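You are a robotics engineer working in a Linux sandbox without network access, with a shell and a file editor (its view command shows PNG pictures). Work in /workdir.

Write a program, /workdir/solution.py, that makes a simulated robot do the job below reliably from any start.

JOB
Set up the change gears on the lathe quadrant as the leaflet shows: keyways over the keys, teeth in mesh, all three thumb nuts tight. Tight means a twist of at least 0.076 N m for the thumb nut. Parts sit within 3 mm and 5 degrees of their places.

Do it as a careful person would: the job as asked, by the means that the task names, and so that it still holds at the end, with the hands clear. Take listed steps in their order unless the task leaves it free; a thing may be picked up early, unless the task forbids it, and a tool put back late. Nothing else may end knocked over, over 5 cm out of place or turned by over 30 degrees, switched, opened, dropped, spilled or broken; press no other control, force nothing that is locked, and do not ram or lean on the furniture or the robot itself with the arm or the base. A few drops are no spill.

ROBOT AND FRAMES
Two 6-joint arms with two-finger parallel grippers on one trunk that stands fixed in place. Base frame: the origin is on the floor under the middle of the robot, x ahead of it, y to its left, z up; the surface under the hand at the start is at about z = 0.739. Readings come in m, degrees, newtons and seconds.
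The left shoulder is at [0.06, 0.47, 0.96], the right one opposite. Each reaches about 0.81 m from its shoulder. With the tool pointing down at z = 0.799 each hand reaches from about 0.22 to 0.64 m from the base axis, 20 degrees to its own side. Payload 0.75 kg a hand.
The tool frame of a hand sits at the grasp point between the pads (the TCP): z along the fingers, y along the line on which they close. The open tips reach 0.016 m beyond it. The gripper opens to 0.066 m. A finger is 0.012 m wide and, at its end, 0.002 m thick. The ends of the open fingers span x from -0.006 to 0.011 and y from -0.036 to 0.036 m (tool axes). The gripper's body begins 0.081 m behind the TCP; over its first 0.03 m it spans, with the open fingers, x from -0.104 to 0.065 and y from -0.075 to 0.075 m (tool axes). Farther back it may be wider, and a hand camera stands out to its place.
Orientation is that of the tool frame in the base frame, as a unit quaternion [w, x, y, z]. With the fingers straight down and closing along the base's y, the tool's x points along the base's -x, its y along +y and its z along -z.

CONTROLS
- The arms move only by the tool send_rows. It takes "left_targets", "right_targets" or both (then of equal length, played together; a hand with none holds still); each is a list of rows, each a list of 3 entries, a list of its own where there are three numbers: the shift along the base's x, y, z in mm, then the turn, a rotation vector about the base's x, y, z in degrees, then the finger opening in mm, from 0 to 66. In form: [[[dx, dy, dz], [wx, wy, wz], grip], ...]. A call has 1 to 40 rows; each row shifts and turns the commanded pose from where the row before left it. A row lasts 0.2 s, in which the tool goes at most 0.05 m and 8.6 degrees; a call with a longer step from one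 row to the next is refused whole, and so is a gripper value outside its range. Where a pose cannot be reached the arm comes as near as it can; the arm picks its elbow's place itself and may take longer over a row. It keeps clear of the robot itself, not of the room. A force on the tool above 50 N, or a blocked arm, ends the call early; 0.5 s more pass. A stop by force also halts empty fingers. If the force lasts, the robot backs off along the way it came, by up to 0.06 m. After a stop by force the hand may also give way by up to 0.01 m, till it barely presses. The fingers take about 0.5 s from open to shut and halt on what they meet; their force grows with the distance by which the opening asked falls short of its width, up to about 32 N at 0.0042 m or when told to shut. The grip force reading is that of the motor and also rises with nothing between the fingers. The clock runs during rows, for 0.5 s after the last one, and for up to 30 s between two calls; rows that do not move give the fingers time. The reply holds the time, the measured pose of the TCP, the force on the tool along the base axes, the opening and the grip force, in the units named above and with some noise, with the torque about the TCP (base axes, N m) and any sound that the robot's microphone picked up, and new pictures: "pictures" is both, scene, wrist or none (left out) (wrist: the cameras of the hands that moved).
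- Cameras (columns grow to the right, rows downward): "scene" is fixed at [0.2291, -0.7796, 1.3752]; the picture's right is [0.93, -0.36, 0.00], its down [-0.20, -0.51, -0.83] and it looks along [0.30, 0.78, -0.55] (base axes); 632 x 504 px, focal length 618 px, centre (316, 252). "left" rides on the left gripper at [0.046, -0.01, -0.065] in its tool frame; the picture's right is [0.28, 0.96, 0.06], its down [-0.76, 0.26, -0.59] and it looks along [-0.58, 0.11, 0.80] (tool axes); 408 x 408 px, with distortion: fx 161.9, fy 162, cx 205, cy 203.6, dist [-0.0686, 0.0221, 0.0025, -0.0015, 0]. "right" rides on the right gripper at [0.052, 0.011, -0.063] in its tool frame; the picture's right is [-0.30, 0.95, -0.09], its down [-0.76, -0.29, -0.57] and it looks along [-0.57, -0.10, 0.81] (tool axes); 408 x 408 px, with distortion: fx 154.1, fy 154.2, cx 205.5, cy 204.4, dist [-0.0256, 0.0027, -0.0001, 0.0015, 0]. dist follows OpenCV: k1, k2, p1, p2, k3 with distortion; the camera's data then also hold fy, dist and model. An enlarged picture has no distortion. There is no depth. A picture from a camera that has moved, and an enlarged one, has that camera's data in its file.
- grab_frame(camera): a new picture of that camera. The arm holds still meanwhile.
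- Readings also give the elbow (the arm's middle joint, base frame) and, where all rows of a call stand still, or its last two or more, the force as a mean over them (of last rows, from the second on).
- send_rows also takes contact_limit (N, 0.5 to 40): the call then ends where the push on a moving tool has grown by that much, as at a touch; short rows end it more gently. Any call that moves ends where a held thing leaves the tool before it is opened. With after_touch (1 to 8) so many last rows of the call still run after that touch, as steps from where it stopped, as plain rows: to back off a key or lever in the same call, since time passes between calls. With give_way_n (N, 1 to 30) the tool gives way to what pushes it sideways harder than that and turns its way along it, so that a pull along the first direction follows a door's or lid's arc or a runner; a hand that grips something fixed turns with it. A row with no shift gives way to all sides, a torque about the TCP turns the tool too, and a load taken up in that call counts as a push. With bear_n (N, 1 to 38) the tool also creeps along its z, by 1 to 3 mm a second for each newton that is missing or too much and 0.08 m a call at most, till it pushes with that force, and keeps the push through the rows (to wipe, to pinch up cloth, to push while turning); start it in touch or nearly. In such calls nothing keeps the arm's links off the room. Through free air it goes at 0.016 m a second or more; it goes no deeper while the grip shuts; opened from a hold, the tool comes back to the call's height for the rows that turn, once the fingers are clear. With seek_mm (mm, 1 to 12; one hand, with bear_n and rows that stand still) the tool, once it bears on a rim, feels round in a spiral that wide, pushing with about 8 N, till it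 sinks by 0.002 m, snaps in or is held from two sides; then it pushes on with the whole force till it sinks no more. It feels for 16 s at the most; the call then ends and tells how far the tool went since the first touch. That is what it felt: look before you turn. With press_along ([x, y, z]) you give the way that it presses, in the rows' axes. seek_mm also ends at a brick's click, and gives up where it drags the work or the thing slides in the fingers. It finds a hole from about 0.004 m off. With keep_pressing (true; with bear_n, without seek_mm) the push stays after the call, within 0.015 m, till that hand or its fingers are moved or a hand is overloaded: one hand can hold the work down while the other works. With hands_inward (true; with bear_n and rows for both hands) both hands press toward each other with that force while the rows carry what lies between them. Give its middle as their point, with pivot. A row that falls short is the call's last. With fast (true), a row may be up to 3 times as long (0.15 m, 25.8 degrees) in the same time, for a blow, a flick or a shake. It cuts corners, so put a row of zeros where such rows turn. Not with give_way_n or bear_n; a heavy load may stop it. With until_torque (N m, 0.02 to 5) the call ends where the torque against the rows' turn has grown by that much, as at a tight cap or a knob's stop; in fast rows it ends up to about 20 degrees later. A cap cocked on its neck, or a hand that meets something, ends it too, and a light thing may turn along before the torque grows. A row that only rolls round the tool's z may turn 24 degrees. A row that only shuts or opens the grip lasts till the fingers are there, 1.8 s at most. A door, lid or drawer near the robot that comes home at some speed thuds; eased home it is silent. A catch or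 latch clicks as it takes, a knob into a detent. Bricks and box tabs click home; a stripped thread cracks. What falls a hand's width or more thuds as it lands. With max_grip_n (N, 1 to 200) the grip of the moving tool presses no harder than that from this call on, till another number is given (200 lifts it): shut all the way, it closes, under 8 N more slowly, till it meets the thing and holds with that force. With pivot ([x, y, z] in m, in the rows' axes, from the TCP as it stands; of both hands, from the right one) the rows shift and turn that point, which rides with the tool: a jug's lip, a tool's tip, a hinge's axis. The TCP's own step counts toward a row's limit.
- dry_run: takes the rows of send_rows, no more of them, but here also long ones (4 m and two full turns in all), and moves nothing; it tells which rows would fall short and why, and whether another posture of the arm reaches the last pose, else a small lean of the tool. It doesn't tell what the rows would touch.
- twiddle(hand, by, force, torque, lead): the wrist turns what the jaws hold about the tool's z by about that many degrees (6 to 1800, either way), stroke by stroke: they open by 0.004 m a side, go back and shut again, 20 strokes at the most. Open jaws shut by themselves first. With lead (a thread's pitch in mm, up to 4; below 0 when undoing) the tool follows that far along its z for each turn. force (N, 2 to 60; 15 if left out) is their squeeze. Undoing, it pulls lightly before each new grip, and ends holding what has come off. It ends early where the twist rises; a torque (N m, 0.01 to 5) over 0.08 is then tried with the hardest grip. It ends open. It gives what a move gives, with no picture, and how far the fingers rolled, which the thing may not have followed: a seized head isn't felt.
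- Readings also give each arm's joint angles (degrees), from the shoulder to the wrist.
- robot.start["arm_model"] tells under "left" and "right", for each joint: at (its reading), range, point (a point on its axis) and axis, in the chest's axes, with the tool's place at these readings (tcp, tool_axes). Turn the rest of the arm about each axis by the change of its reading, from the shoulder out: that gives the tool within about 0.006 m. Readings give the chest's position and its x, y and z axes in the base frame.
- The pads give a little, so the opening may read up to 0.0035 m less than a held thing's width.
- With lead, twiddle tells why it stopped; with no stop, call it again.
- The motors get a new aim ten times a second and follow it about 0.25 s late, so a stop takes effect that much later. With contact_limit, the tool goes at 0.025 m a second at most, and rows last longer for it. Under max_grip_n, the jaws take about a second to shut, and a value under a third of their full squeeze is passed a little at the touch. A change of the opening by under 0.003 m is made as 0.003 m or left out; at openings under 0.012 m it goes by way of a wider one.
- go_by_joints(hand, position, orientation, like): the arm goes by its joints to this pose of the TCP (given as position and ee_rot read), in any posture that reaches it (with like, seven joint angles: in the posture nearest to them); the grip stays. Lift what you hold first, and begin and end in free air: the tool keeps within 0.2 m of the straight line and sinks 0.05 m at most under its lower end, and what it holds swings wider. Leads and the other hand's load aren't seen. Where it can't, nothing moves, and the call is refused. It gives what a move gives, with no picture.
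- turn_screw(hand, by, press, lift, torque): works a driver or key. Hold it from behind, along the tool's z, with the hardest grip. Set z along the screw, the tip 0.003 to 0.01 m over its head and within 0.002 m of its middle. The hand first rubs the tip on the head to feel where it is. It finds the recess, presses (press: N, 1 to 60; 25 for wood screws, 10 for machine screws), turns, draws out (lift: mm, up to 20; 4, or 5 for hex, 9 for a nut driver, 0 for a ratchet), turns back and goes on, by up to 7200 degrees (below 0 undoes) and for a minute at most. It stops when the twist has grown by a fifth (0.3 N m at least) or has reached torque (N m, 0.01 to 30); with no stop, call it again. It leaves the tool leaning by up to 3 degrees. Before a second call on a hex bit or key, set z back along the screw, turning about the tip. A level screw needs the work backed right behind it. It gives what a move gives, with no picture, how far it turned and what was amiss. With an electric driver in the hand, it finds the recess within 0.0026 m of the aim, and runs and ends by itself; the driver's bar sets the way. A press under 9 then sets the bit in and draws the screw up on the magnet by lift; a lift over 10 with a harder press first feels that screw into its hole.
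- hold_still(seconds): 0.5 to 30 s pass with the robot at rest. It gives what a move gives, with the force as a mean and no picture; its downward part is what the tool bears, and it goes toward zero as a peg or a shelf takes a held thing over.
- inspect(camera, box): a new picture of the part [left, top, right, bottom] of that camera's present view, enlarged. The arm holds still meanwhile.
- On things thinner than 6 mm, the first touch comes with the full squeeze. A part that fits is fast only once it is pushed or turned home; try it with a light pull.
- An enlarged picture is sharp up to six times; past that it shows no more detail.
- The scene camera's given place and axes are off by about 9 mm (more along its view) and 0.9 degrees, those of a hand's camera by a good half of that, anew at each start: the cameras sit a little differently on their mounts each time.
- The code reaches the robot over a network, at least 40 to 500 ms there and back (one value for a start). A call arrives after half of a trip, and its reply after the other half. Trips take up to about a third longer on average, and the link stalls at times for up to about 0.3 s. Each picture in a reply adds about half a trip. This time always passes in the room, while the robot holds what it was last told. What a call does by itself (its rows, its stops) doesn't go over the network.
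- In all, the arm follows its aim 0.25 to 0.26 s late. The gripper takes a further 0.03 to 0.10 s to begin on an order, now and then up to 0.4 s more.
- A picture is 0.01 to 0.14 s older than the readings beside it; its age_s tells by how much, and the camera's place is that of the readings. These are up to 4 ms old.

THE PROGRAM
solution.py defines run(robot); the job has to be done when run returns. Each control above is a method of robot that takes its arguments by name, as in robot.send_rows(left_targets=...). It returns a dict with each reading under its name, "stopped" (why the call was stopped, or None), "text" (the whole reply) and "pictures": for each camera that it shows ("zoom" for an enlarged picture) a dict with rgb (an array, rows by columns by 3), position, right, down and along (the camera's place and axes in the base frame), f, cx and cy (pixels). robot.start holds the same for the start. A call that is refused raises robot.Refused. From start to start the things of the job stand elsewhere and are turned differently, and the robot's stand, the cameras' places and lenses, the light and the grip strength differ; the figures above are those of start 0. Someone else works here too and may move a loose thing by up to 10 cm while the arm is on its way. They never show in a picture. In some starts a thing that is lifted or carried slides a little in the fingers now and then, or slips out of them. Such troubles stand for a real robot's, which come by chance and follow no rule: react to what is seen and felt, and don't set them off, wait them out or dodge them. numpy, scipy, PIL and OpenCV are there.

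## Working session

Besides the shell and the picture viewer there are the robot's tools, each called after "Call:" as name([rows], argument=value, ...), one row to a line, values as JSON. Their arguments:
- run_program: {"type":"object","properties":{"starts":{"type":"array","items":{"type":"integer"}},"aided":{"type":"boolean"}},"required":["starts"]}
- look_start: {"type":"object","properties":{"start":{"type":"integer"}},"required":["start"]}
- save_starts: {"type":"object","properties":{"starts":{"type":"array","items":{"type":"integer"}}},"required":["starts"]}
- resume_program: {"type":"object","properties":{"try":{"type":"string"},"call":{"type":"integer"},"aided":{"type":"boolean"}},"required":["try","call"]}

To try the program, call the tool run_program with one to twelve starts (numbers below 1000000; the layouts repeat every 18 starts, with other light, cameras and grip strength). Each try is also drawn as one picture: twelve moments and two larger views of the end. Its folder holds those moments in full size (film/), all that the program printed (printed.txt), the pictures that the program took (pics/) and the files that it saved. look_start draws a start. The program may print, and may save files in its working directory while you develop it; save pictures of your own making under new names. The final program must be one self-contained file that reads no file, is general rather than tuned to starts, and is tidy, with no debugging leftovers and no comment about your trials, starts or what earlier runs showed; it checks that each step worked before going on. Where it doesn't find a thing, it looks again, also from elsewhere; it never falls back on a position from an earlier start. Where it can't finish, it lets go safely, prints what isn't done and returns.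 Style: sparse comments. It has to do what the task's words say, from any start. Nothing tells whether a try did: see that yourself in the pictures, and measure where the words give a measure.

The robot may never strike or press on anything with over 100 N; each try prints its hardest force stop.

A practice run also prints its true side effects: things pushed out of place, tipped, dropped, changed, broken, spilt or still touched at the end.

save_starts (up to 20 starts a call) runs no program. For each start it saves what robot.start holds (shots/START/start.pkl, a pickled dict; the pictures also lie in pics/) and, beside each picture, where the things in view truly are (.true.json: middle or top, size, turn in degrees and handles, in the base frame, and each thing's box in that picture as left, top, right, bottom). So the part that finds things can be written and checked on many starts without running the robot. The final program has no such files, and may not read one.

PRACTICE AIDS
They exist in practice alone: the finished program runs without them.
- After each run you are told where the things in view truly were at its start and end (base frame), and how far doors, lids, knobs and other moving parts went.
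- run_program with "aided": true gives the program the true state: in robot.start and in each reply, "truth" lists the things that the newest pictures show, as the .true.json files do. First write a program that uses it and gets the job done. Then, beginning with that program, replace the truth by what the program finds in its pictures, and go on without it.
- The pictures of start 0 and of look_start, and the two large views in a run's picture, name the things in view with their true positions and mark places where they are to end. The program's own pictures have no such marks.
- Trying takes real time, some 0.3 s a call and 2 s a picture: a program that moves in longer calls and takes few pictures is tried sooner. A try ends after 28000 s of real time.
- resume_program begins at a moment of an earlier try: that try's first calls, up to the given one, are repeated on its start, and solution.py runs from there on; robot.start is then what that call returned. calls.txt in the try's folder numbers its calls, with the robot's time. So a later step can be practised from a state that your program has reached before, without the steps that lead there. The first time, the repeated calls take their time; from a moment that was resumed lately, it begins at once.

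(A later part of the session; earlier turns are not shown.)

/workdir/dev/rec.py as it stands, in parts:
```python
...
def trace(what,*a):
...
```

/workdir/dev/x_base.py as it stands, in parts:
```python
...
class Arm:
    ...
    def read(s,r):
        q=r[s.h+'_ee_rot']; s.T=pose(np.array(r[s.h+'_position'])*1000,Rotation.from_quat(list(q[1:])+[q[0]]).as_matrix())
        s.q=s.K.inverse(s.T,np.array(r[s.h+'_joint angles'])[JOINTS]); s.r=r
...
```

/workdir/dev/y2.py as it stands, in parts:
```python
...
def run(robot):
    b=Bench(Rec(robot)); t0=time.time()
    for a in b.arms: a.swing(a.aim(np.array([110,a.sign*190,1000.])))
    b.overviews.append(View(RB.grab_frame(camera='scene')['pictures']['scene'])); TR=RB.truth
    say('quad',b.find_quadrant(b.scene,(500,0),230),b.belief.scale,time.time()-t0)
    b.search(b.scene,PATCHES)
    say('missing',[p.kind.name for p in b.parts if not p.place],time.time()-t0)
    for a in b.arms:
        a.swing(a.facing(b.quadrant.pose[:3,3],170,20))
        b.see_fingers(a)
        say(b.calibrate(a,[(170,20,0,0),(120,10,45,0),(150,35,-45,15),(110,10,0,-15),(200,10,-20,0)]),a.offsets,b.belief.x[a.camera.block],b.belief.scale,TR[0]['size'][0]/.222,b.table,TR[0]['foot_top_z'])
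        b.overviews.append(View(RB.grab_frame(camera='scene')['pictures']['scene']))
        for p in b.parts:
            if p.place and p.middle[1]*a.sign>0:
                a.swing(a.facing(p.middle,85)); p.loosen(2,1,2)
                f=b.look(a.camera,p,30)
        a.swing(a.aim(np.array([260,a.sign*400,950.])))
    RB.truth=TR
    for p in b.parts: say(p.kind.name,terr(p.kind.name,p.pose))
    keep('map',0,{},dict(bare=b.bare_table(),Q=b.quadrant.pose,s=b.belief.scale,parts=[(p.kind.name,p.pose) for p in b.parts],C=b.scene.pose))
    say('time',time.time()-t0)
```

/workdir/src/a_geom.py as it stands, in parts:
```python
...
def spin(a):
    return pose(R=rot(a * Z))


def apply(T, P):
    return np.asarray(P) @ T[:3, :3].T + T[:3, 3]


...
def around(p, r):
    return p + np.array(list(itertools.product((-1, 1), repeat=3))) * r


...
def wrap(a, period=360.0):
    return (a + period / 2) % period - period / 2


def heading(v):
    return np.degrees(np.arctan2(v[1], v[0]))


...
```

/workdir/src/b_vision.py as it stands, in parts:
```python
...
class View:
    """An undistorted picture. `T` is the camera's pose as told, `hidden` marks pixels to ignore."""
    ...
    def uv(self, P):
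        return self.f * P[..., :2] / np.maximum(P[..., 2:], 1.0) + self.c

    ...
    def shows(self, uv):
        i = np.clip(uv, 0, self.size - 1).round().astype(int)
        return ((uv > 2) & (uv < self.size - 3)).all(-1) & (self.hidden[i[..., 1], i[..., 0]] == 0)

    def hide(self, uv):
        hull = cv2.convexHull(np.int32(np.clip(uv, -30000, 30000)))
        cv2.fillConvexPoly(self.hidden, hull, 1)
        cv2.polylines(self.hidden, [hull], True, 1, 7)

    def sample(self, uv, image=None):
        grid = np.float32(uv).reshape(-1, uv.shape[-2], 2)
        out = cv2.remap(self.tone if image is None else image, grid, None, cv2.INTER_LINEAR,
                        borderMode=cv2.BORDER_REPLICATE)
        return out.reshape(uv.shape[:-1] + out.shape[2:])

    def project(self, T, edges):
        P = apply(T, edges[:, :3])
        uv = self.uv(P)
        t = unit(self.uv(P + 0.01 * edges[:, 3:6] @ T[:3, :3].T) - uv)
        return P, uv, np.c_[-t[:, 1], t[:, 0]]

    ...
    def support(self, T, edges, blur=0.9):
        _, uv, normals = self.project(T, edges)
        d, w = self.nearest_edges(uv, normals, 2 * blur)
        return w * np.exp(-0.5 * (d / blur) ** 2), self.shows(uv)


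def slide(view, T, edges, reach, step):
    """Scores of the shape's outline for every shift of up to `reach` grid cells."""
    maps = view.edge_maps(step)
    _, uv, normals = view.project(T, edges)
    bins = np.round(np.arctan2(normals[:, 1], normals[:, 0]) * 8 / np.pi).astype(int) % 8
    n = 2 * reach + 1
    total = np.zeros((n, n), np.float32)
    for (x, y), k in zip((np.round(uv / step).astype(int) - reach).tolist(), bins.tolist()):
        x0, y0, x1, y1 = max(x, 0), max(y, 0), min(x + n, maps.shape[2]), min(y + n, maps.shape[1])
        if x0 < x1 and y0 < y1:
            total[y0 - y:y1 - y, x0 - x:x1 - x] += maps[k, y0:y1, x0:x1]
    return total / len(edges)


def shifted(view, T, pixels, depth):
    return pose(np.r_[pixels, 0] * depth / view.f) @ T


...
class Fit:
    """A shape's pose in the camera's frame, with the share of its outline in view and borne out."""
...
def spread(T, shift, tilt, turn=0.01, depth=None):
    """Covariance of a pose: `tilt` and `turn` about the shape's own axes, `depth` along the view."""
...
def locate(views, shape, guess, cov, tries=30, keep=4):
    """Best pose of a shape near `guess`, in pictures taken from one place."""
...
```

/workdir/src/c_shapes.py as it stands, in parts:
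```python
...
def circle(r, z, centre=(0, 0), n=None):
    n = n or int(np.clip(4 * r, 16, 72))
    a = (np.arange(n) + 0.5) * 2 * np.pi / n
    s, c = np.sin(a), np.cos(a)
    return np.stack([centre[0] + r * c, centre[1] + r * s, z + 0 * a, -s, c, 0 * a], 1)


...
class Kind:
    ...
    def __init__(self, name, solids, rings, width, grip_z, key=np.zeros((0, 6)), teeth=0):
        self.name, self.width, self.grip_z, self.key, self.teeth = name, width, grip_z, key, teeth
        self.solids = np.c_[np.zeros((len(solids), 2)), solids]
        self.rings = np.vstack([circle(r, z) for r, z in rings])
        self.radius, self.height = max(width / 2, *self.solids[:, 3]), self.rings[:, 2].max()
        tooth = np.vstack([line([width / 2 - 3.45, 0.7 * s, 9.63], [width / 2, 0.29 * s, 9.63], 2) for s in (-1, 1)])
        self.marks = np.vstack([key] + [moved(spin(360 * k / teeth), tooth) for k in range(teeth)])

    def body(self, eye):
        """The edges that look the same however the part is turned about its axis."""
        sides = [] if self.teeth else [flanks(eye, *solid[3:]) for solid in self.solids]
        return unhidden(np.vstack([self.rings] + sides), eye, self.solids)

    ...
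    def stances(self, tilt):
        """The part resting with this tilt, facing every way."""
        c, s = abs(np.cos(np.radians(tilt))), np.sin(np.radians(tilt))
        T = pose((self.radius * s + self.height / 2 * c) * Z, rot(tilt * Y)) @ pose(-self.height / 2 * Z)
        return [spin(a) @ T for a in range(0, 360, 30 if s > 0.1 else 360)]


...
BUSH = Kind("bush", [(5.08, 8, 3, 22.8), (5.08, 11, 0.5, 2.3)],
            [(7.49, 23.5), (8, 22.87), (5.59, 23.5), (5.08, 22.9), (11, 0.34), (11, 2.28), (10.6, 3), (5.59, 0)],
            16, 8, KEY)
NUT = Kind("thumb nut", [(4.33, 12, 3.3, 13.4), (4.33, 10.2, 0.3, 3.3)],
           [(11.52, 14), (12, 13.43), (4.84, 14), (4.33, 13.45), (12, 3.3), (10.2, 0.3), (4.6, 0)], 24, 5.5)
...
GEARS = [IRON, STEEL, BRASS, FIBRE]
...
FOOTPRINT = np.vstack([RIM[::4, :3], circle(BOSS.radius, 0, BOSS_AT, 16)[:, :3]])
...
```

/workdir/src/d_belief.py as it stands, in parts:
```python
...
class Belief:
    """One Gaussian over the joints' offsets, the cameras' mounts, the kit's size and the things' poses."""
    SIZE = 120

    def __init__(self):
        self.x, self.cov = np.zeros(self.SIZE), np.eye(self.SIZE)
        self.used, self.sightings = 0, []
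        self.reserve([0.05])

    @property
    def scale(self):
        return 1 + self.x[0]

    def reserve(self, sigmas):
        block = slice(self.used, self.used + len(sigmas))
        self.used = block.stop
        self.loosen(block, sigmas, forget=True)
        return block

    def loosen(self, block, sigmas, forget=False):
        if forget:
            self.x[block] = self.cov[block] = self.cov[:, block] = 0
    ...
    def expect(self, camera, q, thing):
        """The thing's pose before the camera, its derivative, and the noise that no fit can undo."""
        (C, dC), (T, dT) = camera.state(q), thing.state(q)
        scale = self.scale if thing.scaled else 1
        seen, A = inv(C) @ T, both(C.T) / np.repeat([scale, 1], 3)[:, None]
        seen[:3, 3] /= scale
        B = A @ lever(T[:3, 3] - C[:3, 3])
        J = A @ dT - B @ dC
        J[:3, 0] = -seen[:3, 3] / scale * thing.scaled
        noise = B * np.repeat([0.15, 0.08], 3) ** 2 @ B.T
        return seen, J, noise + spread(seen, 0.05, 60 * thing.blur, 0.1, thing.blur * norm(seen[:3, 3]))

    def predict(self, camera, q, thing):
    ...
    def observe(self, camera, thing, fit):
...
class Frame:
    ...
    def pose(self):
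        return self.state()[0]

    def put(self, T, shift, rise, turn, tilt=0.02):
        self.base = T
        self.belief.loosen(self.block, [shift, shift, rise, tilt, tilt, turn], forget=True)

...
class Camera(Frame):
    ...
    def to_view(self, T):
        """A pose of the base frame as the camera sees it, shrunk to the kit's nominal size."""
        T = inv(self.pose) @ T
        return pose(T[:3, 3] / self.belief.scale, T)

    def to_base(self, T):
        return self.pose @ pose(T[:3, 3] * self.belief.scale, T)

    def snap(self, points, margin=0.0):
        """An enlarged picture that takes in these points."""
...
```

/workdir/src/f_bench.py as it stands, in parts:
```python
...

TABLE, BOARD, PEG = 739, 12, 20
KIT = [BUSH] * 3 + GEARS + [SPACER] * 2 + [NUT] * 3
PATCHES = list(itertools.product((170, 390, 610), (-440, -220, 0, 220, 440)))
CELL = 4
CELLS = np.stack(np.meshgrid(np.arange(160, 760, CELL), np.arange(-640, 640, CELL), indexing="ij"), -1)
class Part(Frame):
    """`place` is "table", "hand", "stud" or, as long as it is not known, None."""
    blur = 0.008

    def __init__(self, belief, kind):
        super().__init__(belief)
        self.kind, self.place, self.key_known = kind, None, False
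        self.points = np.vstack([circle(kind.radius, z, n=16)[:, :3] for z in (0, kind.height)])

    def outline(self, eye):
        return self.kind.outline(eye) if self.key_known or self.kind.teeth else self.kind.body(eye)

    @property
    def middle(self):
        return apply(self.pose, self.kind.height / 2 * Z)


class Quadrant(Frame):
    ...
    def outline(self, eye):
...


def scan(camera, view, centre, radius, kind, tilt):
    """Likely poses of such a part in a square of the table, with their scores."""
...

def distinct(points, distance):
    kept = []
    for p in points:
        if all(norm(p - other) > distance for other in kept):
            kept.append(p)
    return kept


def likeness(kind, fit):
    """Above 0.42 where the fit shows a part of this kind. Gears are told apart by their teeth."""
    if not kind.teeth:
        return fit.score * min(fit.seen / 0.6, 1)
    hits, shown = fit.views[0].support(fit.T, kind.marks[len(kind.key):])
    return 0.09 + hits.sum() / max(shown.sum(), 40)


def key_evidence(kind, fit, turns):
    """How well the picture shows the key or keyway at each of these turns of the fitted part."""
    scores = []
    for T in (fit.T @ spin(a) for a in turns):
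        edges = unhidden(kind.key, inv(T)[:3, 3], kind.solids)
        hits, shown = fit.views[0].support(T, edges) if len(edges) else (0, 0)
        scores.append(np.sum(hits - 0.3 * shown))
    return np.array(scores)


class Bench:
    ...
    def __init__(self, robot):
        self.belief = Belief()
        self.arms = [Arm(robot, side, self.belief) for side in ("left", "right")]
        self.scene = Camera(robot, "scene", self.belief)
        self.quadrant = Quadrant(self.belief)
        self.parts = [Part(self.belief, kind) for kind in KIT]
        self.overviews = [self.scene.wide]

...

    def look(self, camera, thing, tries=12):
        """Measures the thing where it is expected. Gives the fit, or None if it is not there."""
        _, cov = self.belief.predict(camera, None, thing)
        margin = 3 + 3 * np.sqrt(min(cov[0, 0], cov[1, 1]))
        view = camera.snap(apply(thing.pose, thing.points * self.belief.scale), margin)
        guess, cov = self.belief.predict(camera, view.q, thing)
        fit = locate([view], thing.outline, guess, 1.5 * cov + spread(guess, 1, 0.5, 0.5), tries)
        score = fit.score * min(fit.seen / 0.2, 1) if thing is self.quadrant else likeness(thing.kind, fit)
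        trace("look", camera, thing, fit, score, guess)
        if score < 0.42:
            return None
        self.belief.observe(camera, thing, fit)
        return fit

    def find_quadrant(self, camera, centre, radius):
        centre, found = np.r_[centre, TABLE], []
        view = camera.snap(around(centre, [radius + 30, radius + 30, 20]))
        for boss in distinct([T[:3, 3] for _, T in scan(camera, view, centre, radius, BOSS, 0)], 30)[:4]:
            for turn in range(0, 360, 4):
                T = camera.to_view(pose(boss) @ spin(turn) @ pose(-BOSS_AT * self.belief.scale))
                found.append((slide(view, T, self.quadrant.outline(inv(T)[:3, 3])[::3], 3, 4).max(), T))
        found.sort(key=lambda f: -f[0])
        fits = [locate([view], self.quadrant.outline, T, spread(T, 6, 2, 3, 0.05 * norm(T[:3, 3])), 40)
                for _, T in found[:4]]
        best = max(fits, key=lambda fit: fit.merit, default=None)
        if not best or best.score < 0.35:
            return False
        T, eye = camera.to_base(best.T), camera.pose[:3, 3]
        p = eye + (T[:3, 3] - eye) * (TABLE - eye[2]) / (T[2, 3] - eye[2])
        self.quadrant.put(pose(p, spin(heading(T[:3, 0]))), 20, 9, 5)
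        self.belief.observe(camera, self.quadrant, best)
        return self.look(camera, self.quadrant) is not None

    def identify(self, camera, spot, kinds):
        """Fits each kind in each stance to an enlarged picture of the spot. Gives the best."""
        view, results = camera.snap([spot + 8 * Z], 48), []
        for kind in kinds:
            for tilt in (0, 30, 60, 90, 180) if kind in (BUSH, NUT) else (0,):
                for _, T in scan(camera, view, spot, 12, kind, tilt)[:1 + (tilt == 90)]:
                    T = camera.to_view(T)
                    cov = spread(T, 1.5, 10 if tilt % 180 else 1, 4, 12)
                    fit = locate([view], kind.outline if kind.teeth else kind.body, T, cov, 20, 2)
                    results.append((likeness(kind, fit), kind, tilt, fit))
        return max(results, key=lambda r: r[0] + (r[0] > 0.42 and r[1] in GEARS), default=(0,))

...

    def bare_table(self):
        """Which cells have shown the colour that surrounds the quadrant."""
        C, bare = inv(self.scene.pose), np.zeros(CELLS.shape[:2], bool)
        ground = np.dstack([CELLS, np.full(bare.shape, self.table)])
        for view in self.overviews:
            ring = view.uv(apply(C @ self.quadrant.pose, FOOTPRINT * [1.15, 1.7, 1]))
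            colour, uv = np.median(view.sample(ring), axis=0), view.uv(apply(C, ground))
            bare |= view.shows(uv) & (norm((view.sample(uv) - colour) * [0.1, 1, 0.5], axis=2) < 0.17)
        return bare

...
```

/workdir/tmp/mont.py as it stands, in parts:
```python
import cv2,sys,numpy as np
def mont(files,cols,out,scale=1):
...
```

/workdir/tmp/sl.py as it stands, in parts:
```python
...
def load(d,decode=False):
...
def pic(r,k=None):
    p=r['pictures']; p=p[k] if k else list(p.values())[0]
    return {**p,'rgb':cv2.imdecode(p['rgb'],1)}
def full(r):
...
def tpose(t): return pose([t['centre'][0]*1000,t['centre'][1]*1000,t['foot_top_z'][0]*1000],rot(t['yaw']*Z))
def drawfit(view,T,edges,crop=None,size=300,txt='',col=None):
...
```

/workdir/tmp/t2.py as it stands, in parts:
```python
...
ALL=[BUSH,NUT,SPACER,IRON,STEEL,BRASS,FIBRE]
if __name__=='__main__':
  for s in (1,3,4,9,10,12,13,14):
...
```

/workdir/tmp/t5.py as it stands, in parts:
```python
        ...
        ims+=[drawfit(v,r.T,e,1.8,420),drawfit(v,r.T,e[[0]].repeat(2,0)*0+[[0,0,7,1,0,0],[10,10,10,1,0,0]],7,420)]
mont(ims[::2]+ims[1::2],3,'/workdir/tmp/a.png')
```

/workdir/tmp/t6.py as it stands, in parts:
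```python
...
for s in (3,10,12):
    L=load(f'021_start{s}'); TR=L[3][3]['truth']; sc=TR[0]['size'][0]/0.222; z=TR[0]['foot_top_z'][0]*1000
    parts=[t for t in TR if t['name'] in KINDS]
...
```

```bash
cd /workdir && cat > tmp/sf.py <<'E'
from sl import *; from mont import mont
def show(run,ns,size=400,cols=4,crop=1.5,out='/workdir/tmp/a.png'):
    P={};ims=[];F={}
    for e in load(run):
        if e[0]=='fit': F.setdefault(e[1],[]).append(e[3])
        elif isinstance(e[3],dict) and e[3].get('pictures') and e[1] in ns: P[e[1]]=e[3]
    for n in ns:
        if n not in P: continue
        v=View(pic(P[n]))
        if n not in F: im=cv2.resize(v.rgb[...,::-1],None,fx=size/v.size.max(),fy=size/v.size.max()); cv2.putText(im,str(n),(3,14),0,0.45,(0,255,255),1); ims.append(im)
        for f in F.get(n,[]):
            v.hidden=cv2.imdecode(f['hidden'],0); uv=v.uv(apply(f['T'],f['edges'][:,:3]))
            ims.append(drawfit(v,f['T'],f['edges'].astype(float),crop if crop and np.ptp(uv,axis=0).max()*crop<v.size.max() else None,size,f"{n} {f['name']} {f['score']:.2f}"))
    if out: mont(ims,min(cols,len(ims)),out)
    return ims
if __name__=='__main__':
    a=sys.argv[1:]; o={}; ims=[]; runs=[]
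    for x in a:
        if '=' in x: k,v=x.split('='); o[k]=eval(v)
        elif 'start' in x: runs.append((x,[]))
        elif '-' in x: p,q=x.split('-'); runs[-1][1].extend(range(int(p),int(q)+1))
        else: runs[-1][1].append(int(x))
    for r,ns in runs: ims+=show(r,ns,out=None,**o)
    mont(ims,min(o.get('cols',4),len(ims)),'/workdir/tmp/a.png')
E
grep "thumb" runs/022_start12/out.txt | sed 's/  */ /g'; cd tmp; python3 sf.py 022_start0 31 58 61 65 82 022_start12 28-33 86-91 size=340 cols=5
```

```text
24 id scene [ 420. -146. 750.] 0.63 thumb nut 0 [-18.6 24.3 13.8 153. ]
28 id scene [ 491. -328. 750.] 0.63 thumb nut 0 [-19.8 22.9 11. 157. ]
32 id scene [ 463. -279. 750.] 0.24 thumb nut 30 [-36.4 57.5 11.6 97.3]
33 id scene [ 458. -341. 750.] 0.53 thumb nut 90 [ 9.9 3.1 39.6 112.4]
86 look right thumb nut 0.24 seen 1.00 inn [ 3.8 -3.5 -3.3 -0.1 0.4 -0.1] err [-38.1 -15.6 13.7 157.1]
88 look right thumb nut 0.60 seen 1.00 inn [ 2.6 -5. -3.7 0.4 0.3 0.3] err [ 3.1 -2.9 0.8 157.3]
90 look right thumb nut 0.64 seen 1.00 inn [ 3.9 -12.3 -9.7 -0.1 0.1 0.3] err [ 3.5 -3.3 1.5 153.3]
91 thumb nut [-41.8 -12.3 17.2 157.4]
91 thumb nut [ 3. -2.9 1.3 157. ]
91 thumb nut [ 3.4 -3.3 1.9 153. ]
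```

View /workdir/tmp/a.png

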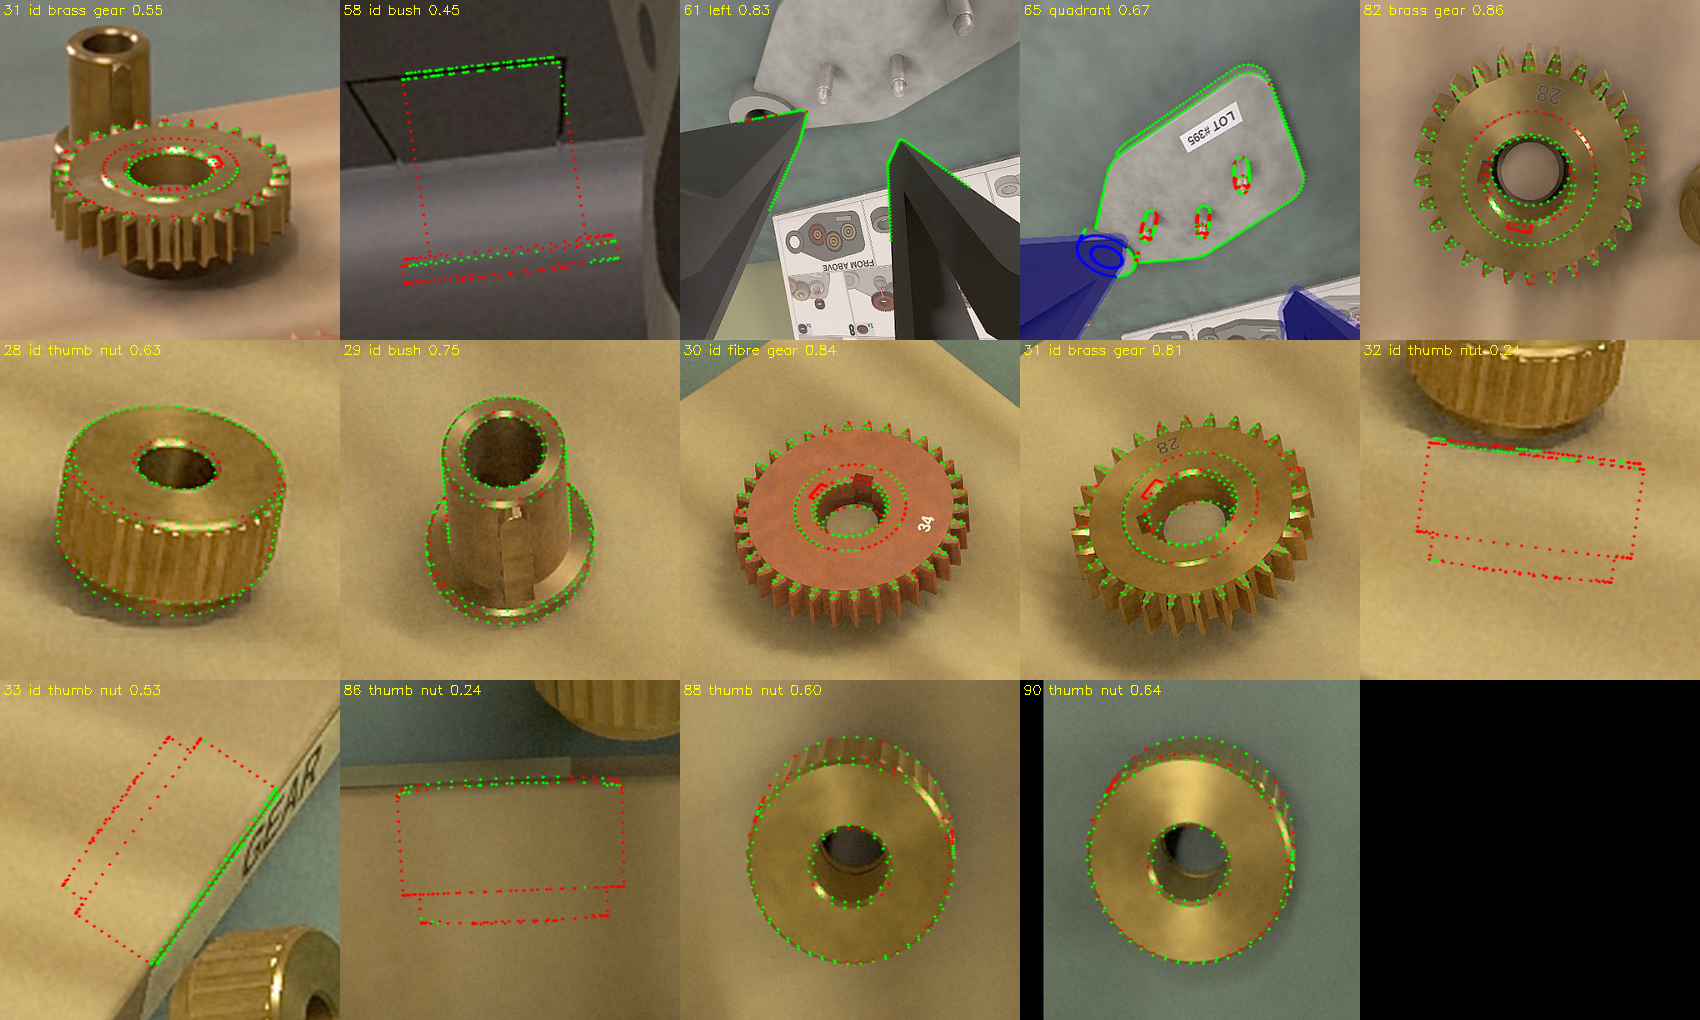

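```bash
cd /workdir && python3 - <<'E'
p='src/b_vision.py'; s=open(p).read()
a=s.index("    n = 2 * reach + 1"); b=s.index("def shifted")
s=s[:a]+'''    cells = {tuple(cell) for cell in np.c_[np.round(uv / step).astype(int) - reach, bins].tolist()}
    n = 2 * reach + 1
    total = np.zeros((n, n), np.float32)
    for x, y, k in cells:
        x0, y0, x1, y1 = max(x, 0), max(y, 0), min(x + n, maps.shape[2]), min(y + n, maps.shape[1])
        if x0 < x1 and y0 < y1:
            total[y0 - y:y1 - y, x0 - x:x1 - x] += maps[k, y0:y1, x0:x1]
    return total / len(cells)


'''+s[b:]
open(p,'w').write(s)
p='src/f_bench.py'; s=open(p).read()
a=s.index("def likeness"); b=s.index("def key_evidence")
s=s[:a]+'''def likeness(kind, fit):
    """Above MATCH where the fit shows such a part: a gear by its teeth, the rest by edges running every way."""
    view, edges = fit.views[0], kind.marks[len(kind.key):] if kind.teeth else kind.body(inv(fit.T)[:3, 3])
    (hits, shown), normals = view.support(fit.T, edges), view.project(fit.T, edges)[2]
    if kind.teeth:
        return 0.07 + hits.sum() / max(shown.sum(), 40)
    share = (normals @ circle(1, 0)[:8, :2].T) ** 2
    return (hits @ share / np.maximum(shown @ share, 0.2 * len(edges))).min()


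'''+s[b:]
s=s.replace("TABLE, BOARD, PEG = 739, 12, 20\n","TABLE, BOARD, PEG = 739, 12, 20\nMATCH = 0.4\n").replace("0.42","MATCH")
open(p,'w').write(s)
E
cat > tmp/t7.py <<'E'
from sl import *
import f_bench as fb, sys
from mont import mont
K={k.name:k for k in fb.KIT}; ims=[]
for run in sys.argv[1:]:
    P={}; o=[]; ko=[]
    for e in load(run):
        if e[0]=='grab_frame' and e[1]<5: TR=e[3]['truth']
        if e[0]=='inspect': P={e[1]:e}
        if e[0]=='fit' and e[3]['name'].replace('id ','') in K:
            f=e[3]; k=K[f['name'].replace('id ','')]; v=View(pic(P[e[1]][3])); v.hidden=cv2.imdecode(f['hidden'],0); fit=Fit([v],f['edges'],f['T'],None)
            l=fb.likeness(k,fit)
            if not k.teeth and f['score']>.35: o.append(f"{e[1]}{k.name[:2]} {f['score']:.2f}>{l:.2f}")
            if k is not NUT and l>.4 and P[e[1]][2]['camera']!='scene':
                T=v.T@f['T']; t=min([t for t in TR if k.name in t['name']],key=lambda t:norm((tpose(t)-T)[:3,3]))
                turns=np.arange(0,360,360/k.teeth if k.teeth else 2); S=fb.key_evidence(k,fit,turns); a=wrap(turns+heading(T[:3,0])-t['yaw']); near=abs(a)<10
                ko.append(f"{k.name[:3]} {a[near][S[near].argmax()]:.0f} {S[near].max():.1f}/{S[~near].max():.1f}")
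                if k is BUSH: T=f['T']@spin(turns[near][S[near].argmax()]); ims.append(drawfit(v,T,k.outline(inv(T)[:3,3]),1.2,400,ko[-1]))
    print(*o,sep=' | '); print(*ko,sep=' | ')
mont(ims[:12],4,'/workdir/tmp/a.png')
E
cd tmp; python3 t7.py 022_start0 022_start12
```

```text
21bu 0.60>0.56 | 24sp 0.68>0.66 | 25th 0.62>0.61 | 26bu 0.60>0.61 | 29sp 0.63>0.60 | 30th 0.63>0.61 | 32th 0.57>0.56 | 35bu 0.60>0.60 | 36bu 0.38>0.13 | 38bu 0.61>0.56 | 42bu 0.40>0.10 | 45bu 0.37>0.07 | 47bu 0.36>0.08 | 48bu 0.36>0.04 | 51bu 0.61>0.62 | 53bu 0.37>0.05 | 55bu 0.61>0.57 | 58bu 0.45>0.12 | 78bu 0.68>0.68 | 80bu 0.69>0.68 | 86sp 0.70>0.69 | 109sp 0.68>0.67 | 111th 0.64>0.58 | 113th 0.61>0.59 | 115th 0.61>0.62
bus 4 5.2/-0.1 | bus 3 16.4/-3.3 | bra 1 5.8/-1.1 | fib 1 9.9/-1.2 | spa 2 9.2/-0.4 | iro -2 7.5/-0.7 | ste -2 10.6/-2.6 | spa -2 6.8/0.3
21bu 0.74>0.73 | 23sp 0.71>0.71 | 24th 0.63>0.60 | 25bu 0.74>0.76 | 27sp 0.65>0.66 | 28th 0.63>0.60 | 29bu 0.75>0.75 | 33th 0.53>0.09 | 51bu 0.63>0.61 | 53bu 0.66>0.64 | 55bu 0.65>0.59 | 61sp 0.64>0.62 | 84sp 0.66>0.63 | 88th 0.60>0.61 | 90th 0.64>0.61
bus -1 9.2/-6.3 | bus -1 7.1/-5.7 | bus -1 6.4/-5.3 | bra 0 9.1/-1.8 | fib -0 9.2/-1.3 | spa -0 6.7/-1.8 | iro -4 8.5/-0.4 | ste -4 6.5/-2.0 | spa -5 6.6/-0.3
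```

View /workdir/tmp/a.png

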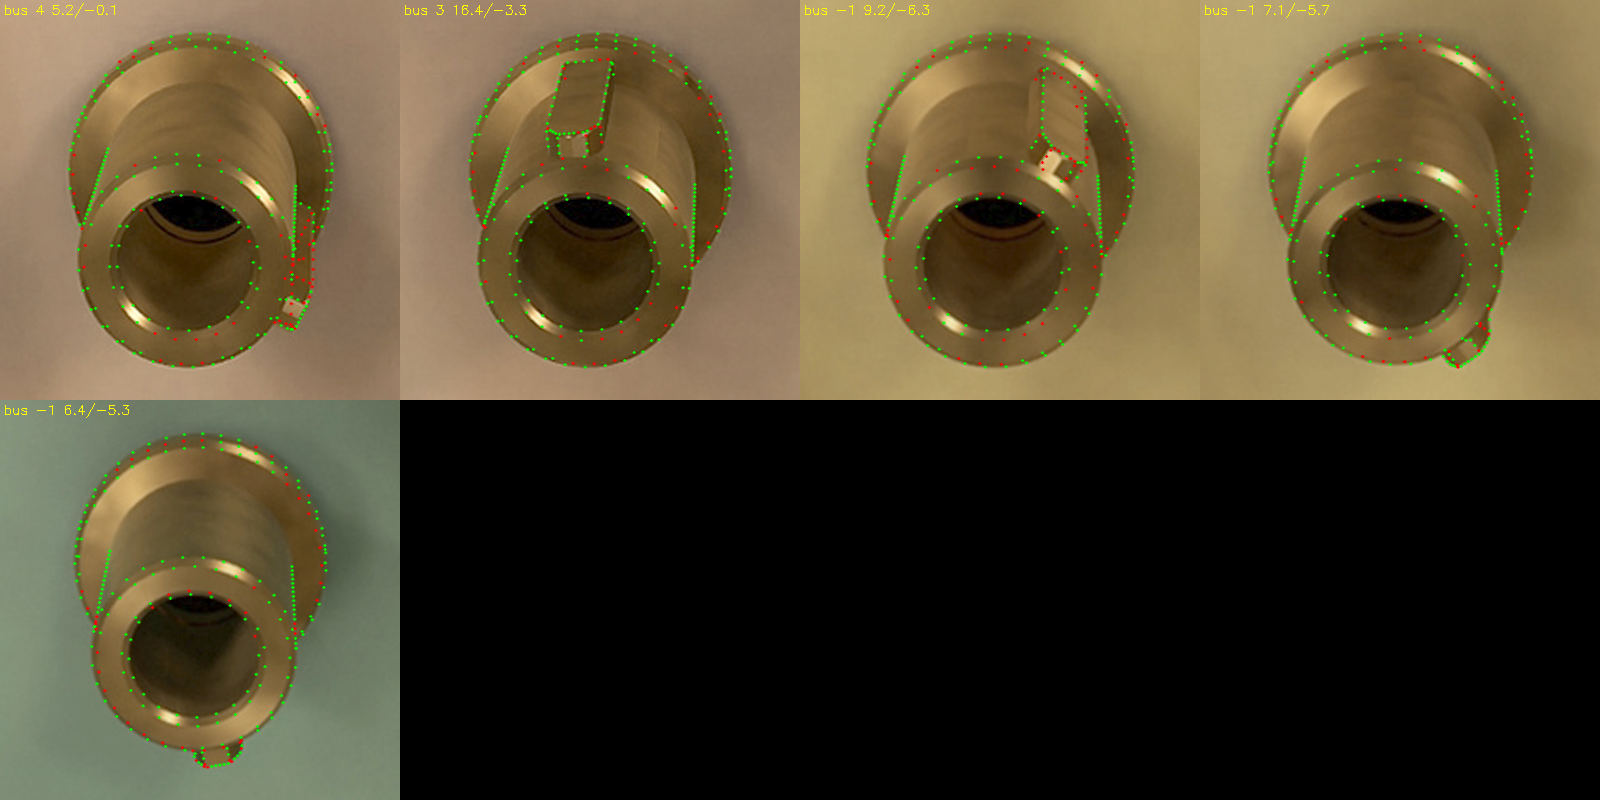

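```bash
cd /workdir && python3 - <<'E'
p='src/d_belief.py'; s=open(p).read()
s=s.replace("""        noise = B * np.repeat([0.15, 0.08], 3) ** 2 @ B.T
        return seen, J, noise + spread(seen, 0.05, 60 * thing.blur, 0.1, thing.blur * norm(seen[:3, 3]))
""","""        noise, far = B * np.repeat([0.15, 0.08], 3) ** 2 @ B.T, norm(seen[:3, 3])
        return seen, J, noise + spread(seen, 0.05, 60 * thing.blur, 0.1, thing.blur * far * (1 + far / 600))
""")
open(p,'w').write(s)
p='src/f_bench.py'; s=open(p).read()
s=s.replace("blur = 0.008","blur = 0.005")
a=s.index("    def identify("); b=s.index("    def bare_table")
s=s[:a]+'''    def snap_unknown(self, camera, points, margin=0.0):
        """A picture in which the parts that are already known are ignored."""
        view, Q = camera.snap(points, margin), camera.to_view(self.quadrant.pose)
        known = [(part.kind, camera.to_view(part.pose)) for part in self.parts if part.place == "table"]
        for kind, T in known + [(kind, Q @ pose(p)) for kind, p in self.quadrant.fitted]:
            if T[2, 3] > 50:
                view.hide(view.uv(apply(T, kind.points * 0.9)))
        return view

    def identify(self, camera, spot, kinds):
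        """The kind of the part at this spot, if any, with its tilt and fit."""
        view, results = self.snap_unknown(camera, [spot + 8 * Z], 48), []
        for kind in kinds:
            for tilt in (0, 30, 60, 90, 180) if kind in (BUSH, NUT) else (0,):
                for _, T in scan(camera, view, spot, 12, kind, tilt)[:1 + (tilt == 90)]:
                    T = camera.to_view(T)
                    cov = spread(T, 1.5, 10 if tilt % 180 else 1, 4, 12)
                    fit = locate([view], kind.outline if kind.teeth else kind.body, T, cov, 20, 2)
                    score = likeness(kind, fit)
                    if score > MATCH:
                        results.append((score + (kind in GEARS) + 0.05 * (tilt == 0), kind, tilt, fit))
        trace("identify", camera, spot, *max(results, key=lambda r: r[0], default=(0,)))
        return max(results, key=lambda r: r[0], default=[None] * 4)[1:]

    def search(self, camera, patches, radius=110):
        """Looks in these squares of the table for the parts whose place is not known."""
        wanted, proposals, spots = [part.kind for part in self.missing], {}, []
        eye, level = camera.pose[:3, 3], self.table + BOARD
        for centre in (np.r_[patch, level] for patch in patches if wanted):
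            view = self.snap_unknown(camera, around(centre, [radius + 25, radius + 25, 20]))
            for kind in dict.fromkeys(wanted):
                for tilt in (0, 80) if kind in (BUSH, NUT) else (0,):
                    proposals.setdefault((kind, tilt), []).extend(scan(camera, view, centre, radius, kind, tilt))
        for (kind, tilt), found in proposals.items():
            found = sorted((f for f in found if f[0] > 0.07 and f[1][0, 3] > CELLS[0, 0, 0]), key=lambda f: -f[0])
            places = distinct([np.r_[apply(T, kind.height / 2 * Z)[:2], level] for _, T in found[:150]], 20)
            spots += [(i + tilt / 25, p) for i, p in enumerate(places[:len(wanted) + 5])]
        for spot in distinct([p for _, p in sorted(spots, key=lambda s: s[0])], 10):
            missing = {part.kind: part for part in self.missing}
            if not missing or self.taken(eye, spot + 8 * Z):
                continue
            kind, tilt, fit = self.identify(camera, spot, GEARS + [kind for kind in missing if not kind.teeth])
            if kind in missing and not self.taken(eye, apply(camera.to_base(fit.T), kind.height / 2 * Z)):
                T, part = camera.to_base(fit.T), missing[kind]
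                rest = self.table + kind.stances(tilt)[0][2, 3] + (BOARD / 2 if kind in (BUSH, NUT) else PEG)
                part.put(pose(sight_point(eye, T[:3, 3], rest), T), 20, 8, 5, 5)
                self.belief.observe(camera, part, fit)
                part.place, part.key_known = "table", False

    def taken(self, eye, p):
        return any(norm(sight_point(eye, p, part.middle[2]) - part.middle) < 0.5 * part.kind.radius + 9
                   for part in self.parts if part.place == "table")

'''+s[b:]
s=s.replace('''        T, eye = camera.to_base(best.T), camera.pose[:3, 3]
        p = eye + (T[:3, 3] - eye) * (TABLE - eye[2]) / (T[2, 3] - eye[2])
        self.quadrant.put(pose(p, spin(heading(T[:3, 0]))), 20, 9, 5)
''','''        T = camera.to_base(best.T)
        self.quadrant.put(pose(sight_point(camera.pose[:3, 3], T[:3, 3], TABLE), spin(heading(T[:3, 0]))), 20, 9, 5)
''')
s=s.replace('''def distinct(''','''def sight_point(eye, p, z):
    """Where the line of sight through `p` is at that height."""
    return eye + (p - eye) * (z - eye[2]) / (p[2] - eye[2])


def distinct(''')
s=s.replace('''    def look(self''','''    @property
    def missing(self):
        return [part for part in self.parts if not part.place]

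    def look(self''')
s=s.replace('''        self.kind, self.place, self.key_known = kind, None, False
        self.points = np.vstack([circle(kind.radius, z, n=16)[:, :3] for z in (0, kind.height)])
''','''        self.kind, self.points, self.place, self.key_known = kind, kind.points, None, False
''')
s=s.replace("PATCHES = list(itertools.product((170, 390, 610), (-440, -220, 0, 220, 440)))","PATCHES = list(itertools.product((260, 440, 620), (-440, -220, 0, 220, 440)))")
open(p,'w').write(s)
p='src/c_shapes.py'; s=open(p).read()
s=s.replace('''        tooth = np.vstack(''','''        self.points = np.vstack([circle(self.radius, z, n=16)[:, :3] for z in (0, self.height)])
        tooth = np.vstack(''')
open(p,'w').write(s)
E
cat > tmp/t8.py <<'E'
from sl import *; import f_bench as fb, json; from mont import mont
ims=[]
for s in range(18):
    st=pickle.load(open(f'/workdir/shots/{s}/start.pkl','rb')); V=[View(st['pictures']['scene'])]
    tj=json.load(open(glob.glob(f'/workdir/shots/{s}/**/*scene*.true.json',recursive=True)[0])); tj=tj if isinstance(tj,list) else tj.get('things',tj)
    if s in(1,3,4,9,10,12,13,14): L=load(f'021_start{s}'); V.append(View(pic(L[3][3]))); tj=L[3][3]['truth']
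    q=[t for t in tj if 'quadrant' in t['name']]
    if not q: print(s,'noq'); continue
    q=q[0]; Q=tpose(q); sc=q['size'][0]/.222
    bare=np.zeros(fb.CELLS.shape[:2],bool); ground=np.dstack([fb.CELLS,np.full(bare.shape,Q[2,3])]); D=np.full(bare.shape,9.)
    for view in V:
        C=inv(view.T); ring=view.uv(apply(C@Q,FOOTPRINT*[1.15,1.7,1])); col,uv=np.median(view.sample(ring),axis=0),view.uv(apply(C,ground))
        D=np.minimum(D,np.where(view.shows(uv),norm((view.sample(uv)-col)*[0.1,1,0.5],axis=2),9))
    im=view.sample(uv,view.rgb)[...,::-1].copy(); im[D<.17]=(255,200,150); im[D<.12]=(255,255,255)
    for T,c in((Q,(0,0,255)),(pose([295-(Q[:3,:3]@[-33,0,0])[0],-(Q[:3,:3]@[-33,0,0])[1],0],Q),(255,0,0))):
        for p in apply(T,FOOTPRINT*sc): cv2.circle(im,(int((p[1]+640)/4),int((p[0]-160)/4)),0,c,-1)
    im=cv2.resize(im[::-1,::-1],None,fx=1.7,fy=1.7); cv2.putText(im,str(s),(3,18),0,0.6,(0,255,255),2); ims.append(im)
mont(ims,3,'/workdir/tmp/a.png')
E
cd tmp; python3 t8.py
```

```text
(no output)
```

View /workdir/tmp/a.png

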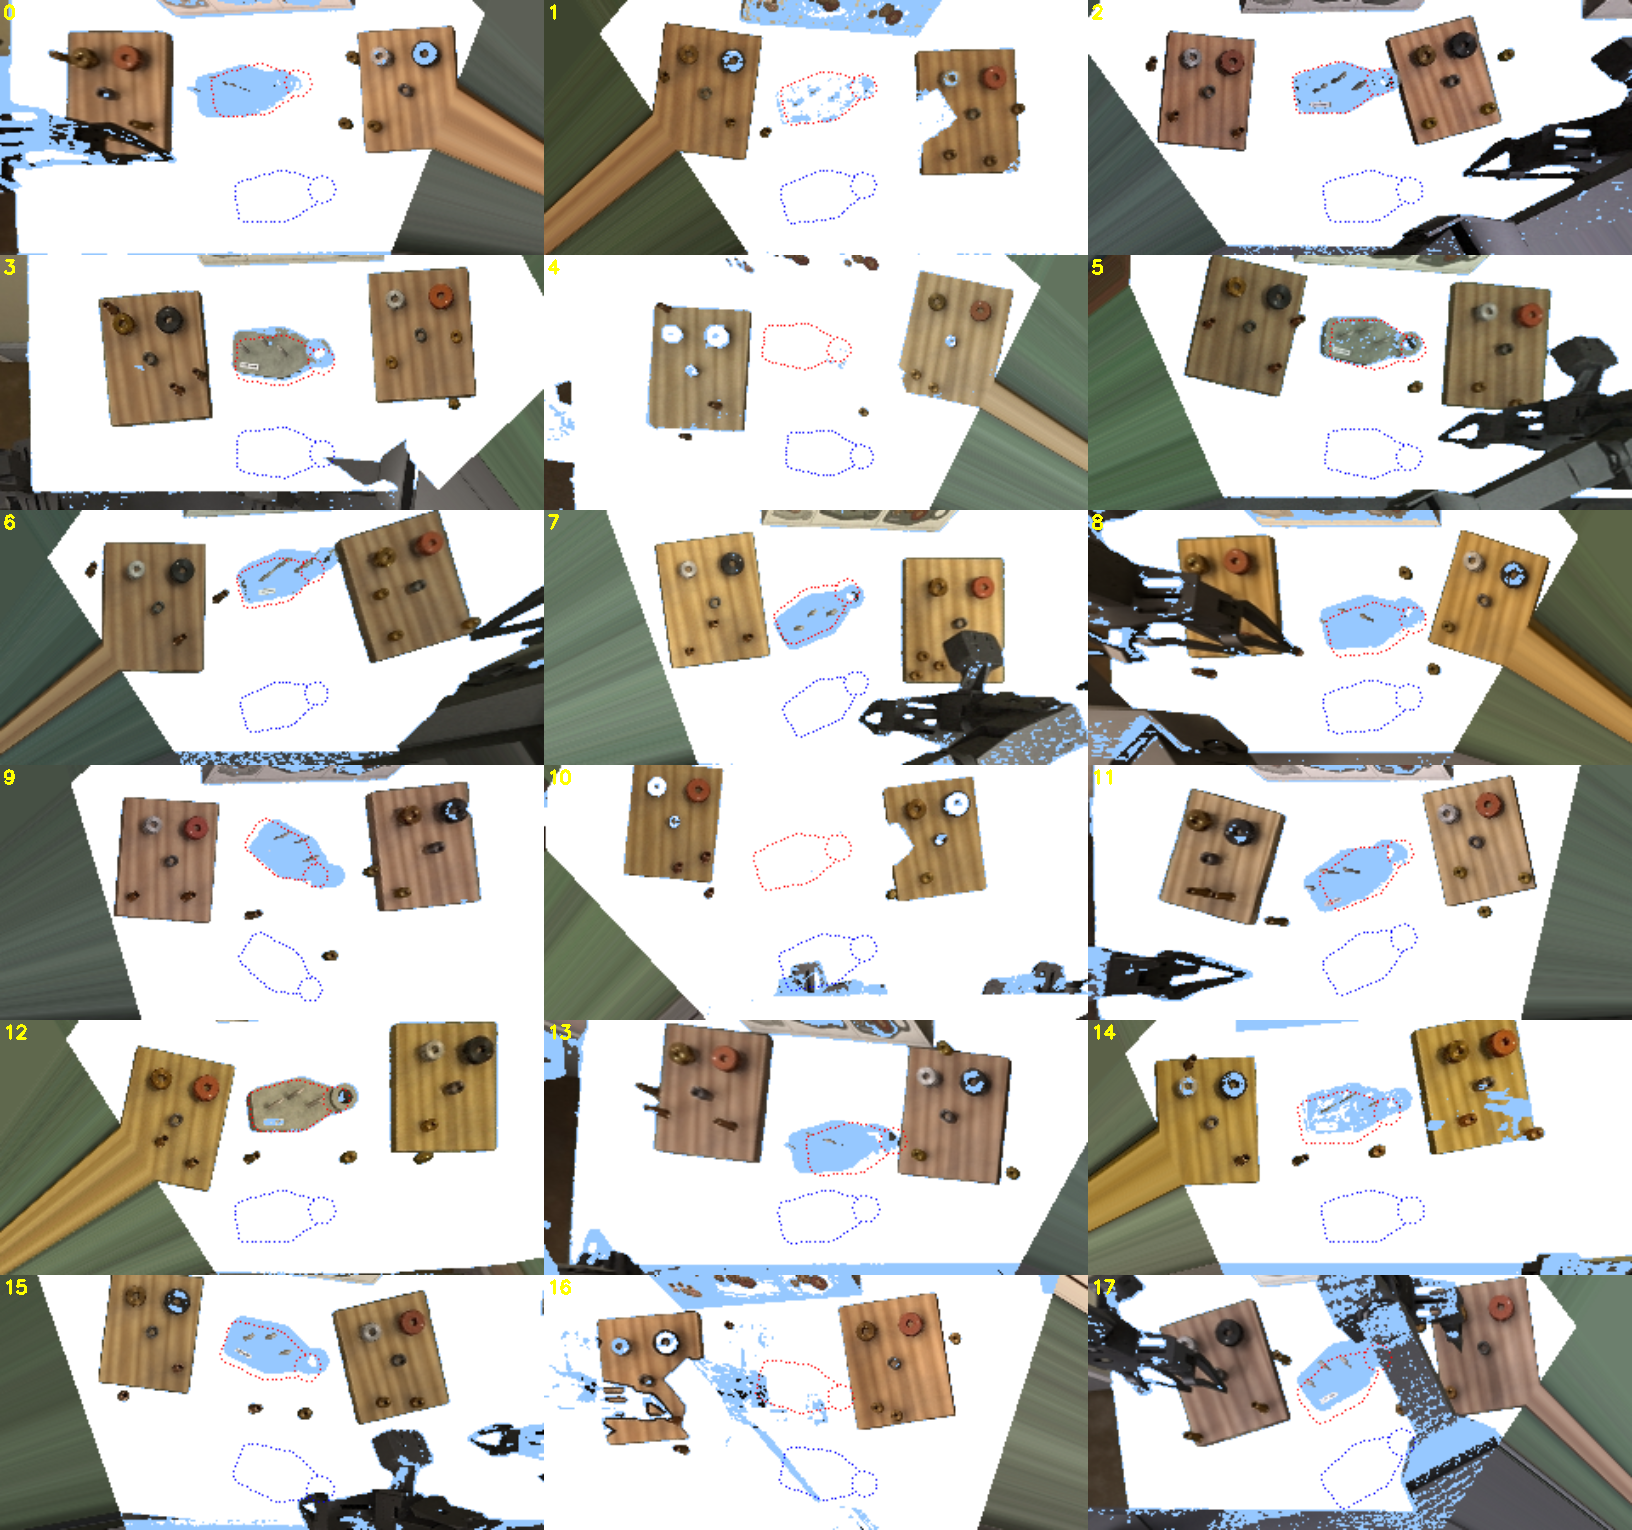

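```bash
cd /workdir && ls runs/014_start0/film runs/020_start0/film; python3 tmp/mont.py tmp/a.png 2 0.7 $(ls runs/014_start0/film/* | tail -2); cat dev/x_base.py | sed -n 1,200p | cut -c1-260 | tail -45
```

```text
runs/014_start0/film:
00_0s.png
01_16s.png
02_33s.png
03_53s.png
04_73s.png
05_89s.png
06_106s.png
07_126s.png
08_149s.png
09_175s.png
10_205s.png
11_232s.png

runs/020_start0/film:
00_621s.png
01_654s.png
02_689s.png
03_732s.png
04_771s.png
05_813s.png
06_813s.png
07_856s.png
08_901s.png
09_949s.png
10_999s.png
11_1049s.png
        rows+=[[[0,0,0],[0,0,0],s.g]]*hold
        for i in range(0,len(rows),40): s.read(s.rb.send_rows(**{s.h+'_targets':rows[i:i+40]},**k))
        if s.r['stopped']: say('STOP',s.r['stopped']); s.cmd=s.T.copy()
        s.qc=s.K.inverse(s.cmd,s.q)
    hs,thr,al=.55,.15,.25
    def follow(s,path,hold=0,**k):
        last=s.q; Ts=[]; n=len(path)
        for q in path:
            lead=s.bias+s.hs*PLAY*np.clip((q-last)*n/s.thr,-1,1)
            if not Ts and n>1: Ts.append(s.K.forward(last+lead)[0])
            Ts.append(s.K.forward(q+lead)[0]); last=q
        s.send(Ts,hold,**k)
        if s.learn: s.bias+=s.al*(q-s.q)
    def line(s,T,v=25,**k):
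        P=s.P; d=offset(T,P); n=int(max(norm(d[:3])/v,norm(d[3:])/7))+1; q=s.q+s.off; path=[]
        for i in range(n): q=s.K.inverse(nudge(P,d*(i+1)/n),q); path.append(q-s.off)
        s.follow(path,**k)
    def swing(s,T,**k):
        q=s.solve(T); n=int(abs(q-s.q).max()/5)+1; s.follow([s.q+(q-s.q)*(i+1)/n for i in range(n)],**k)
    def settle(s,T,tol=.5,n=12,v=6,**k):
        for i in range(n):
            s.line(T,v=v,**k); e=offset(T,s.P)
            if norm(e[:2])<tol and abs(e[2])<1.6*tol and norm(e[3:])<1.5*tol: break
        return i,e
    def grip(s,g,n=1,**k): s.g=g; s.send([],n,**k); return s.r[s.h+'_opening']*1000,s.r[s.h+'_grasp_force']
    def F(s): return np.array(s.r[s.h+'_force'])
    def look(s,box=(110,100,300,290)):
        r=s.rb.inspect(camera=s.h,box=list(box)); s.truth=r.get('truth',[]); return r
    def tr(s,name,p):
        s.look((0,0,408,408)); c=[t for t in s.truth if name in t['name']]
        if not c: c=[t for t in s.rb.grab_frame(camera='scene')['truth'] if name in t['name']]
        return min(c,key=lambda t:norm(np.array(t['centre'])[:2]*1000-p[:2]))
def tp(t): return '%s c %s yaw %s tilt %s z %s'%(t['name'],np.array(t['centre'])*1000,t['yaw'],t.get('tilt'),np.array(t['foot_top_z'])*1000)
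def tpose(t): return pose([t['centre'][0]*1000,t['centre'][1]*1000,t['foot_top_z'][0]*1000],rot(t['yaw']*Z))
def at(T,p,x=2): return pose(np.array(p)-T[:3,:3]@[x,0,16],T)
def up(T,z): return nudge(T,np.r_[0,0,z,0,0,0])
STUD=np.array([[-76.46,-1.91,0],[-32.57,14.08,0],[8.66,-7.83,0]])
def resume(rb,run,N=10**6):
    G=sum([pickle.load(open('/workdir/runs/%s/log.pkl'%r,'rb')) for r in run.split()],[]); out=[]
    for h in('left','right'):
        A=Arm(rb,h,G[0][2]); A.cmd=pose(np.array(G[0][2][h+'_position'])*1000,DOWN)
        for n,k,r in [g for g in G if g[0]!='start'][:N]:
            for row in k.get(h+'_targets',[]): A.cmd=nudge(A.cmd,np.r_[row[0],row[1]]); A.g=row[2]
        out.append(A)
    return out
```

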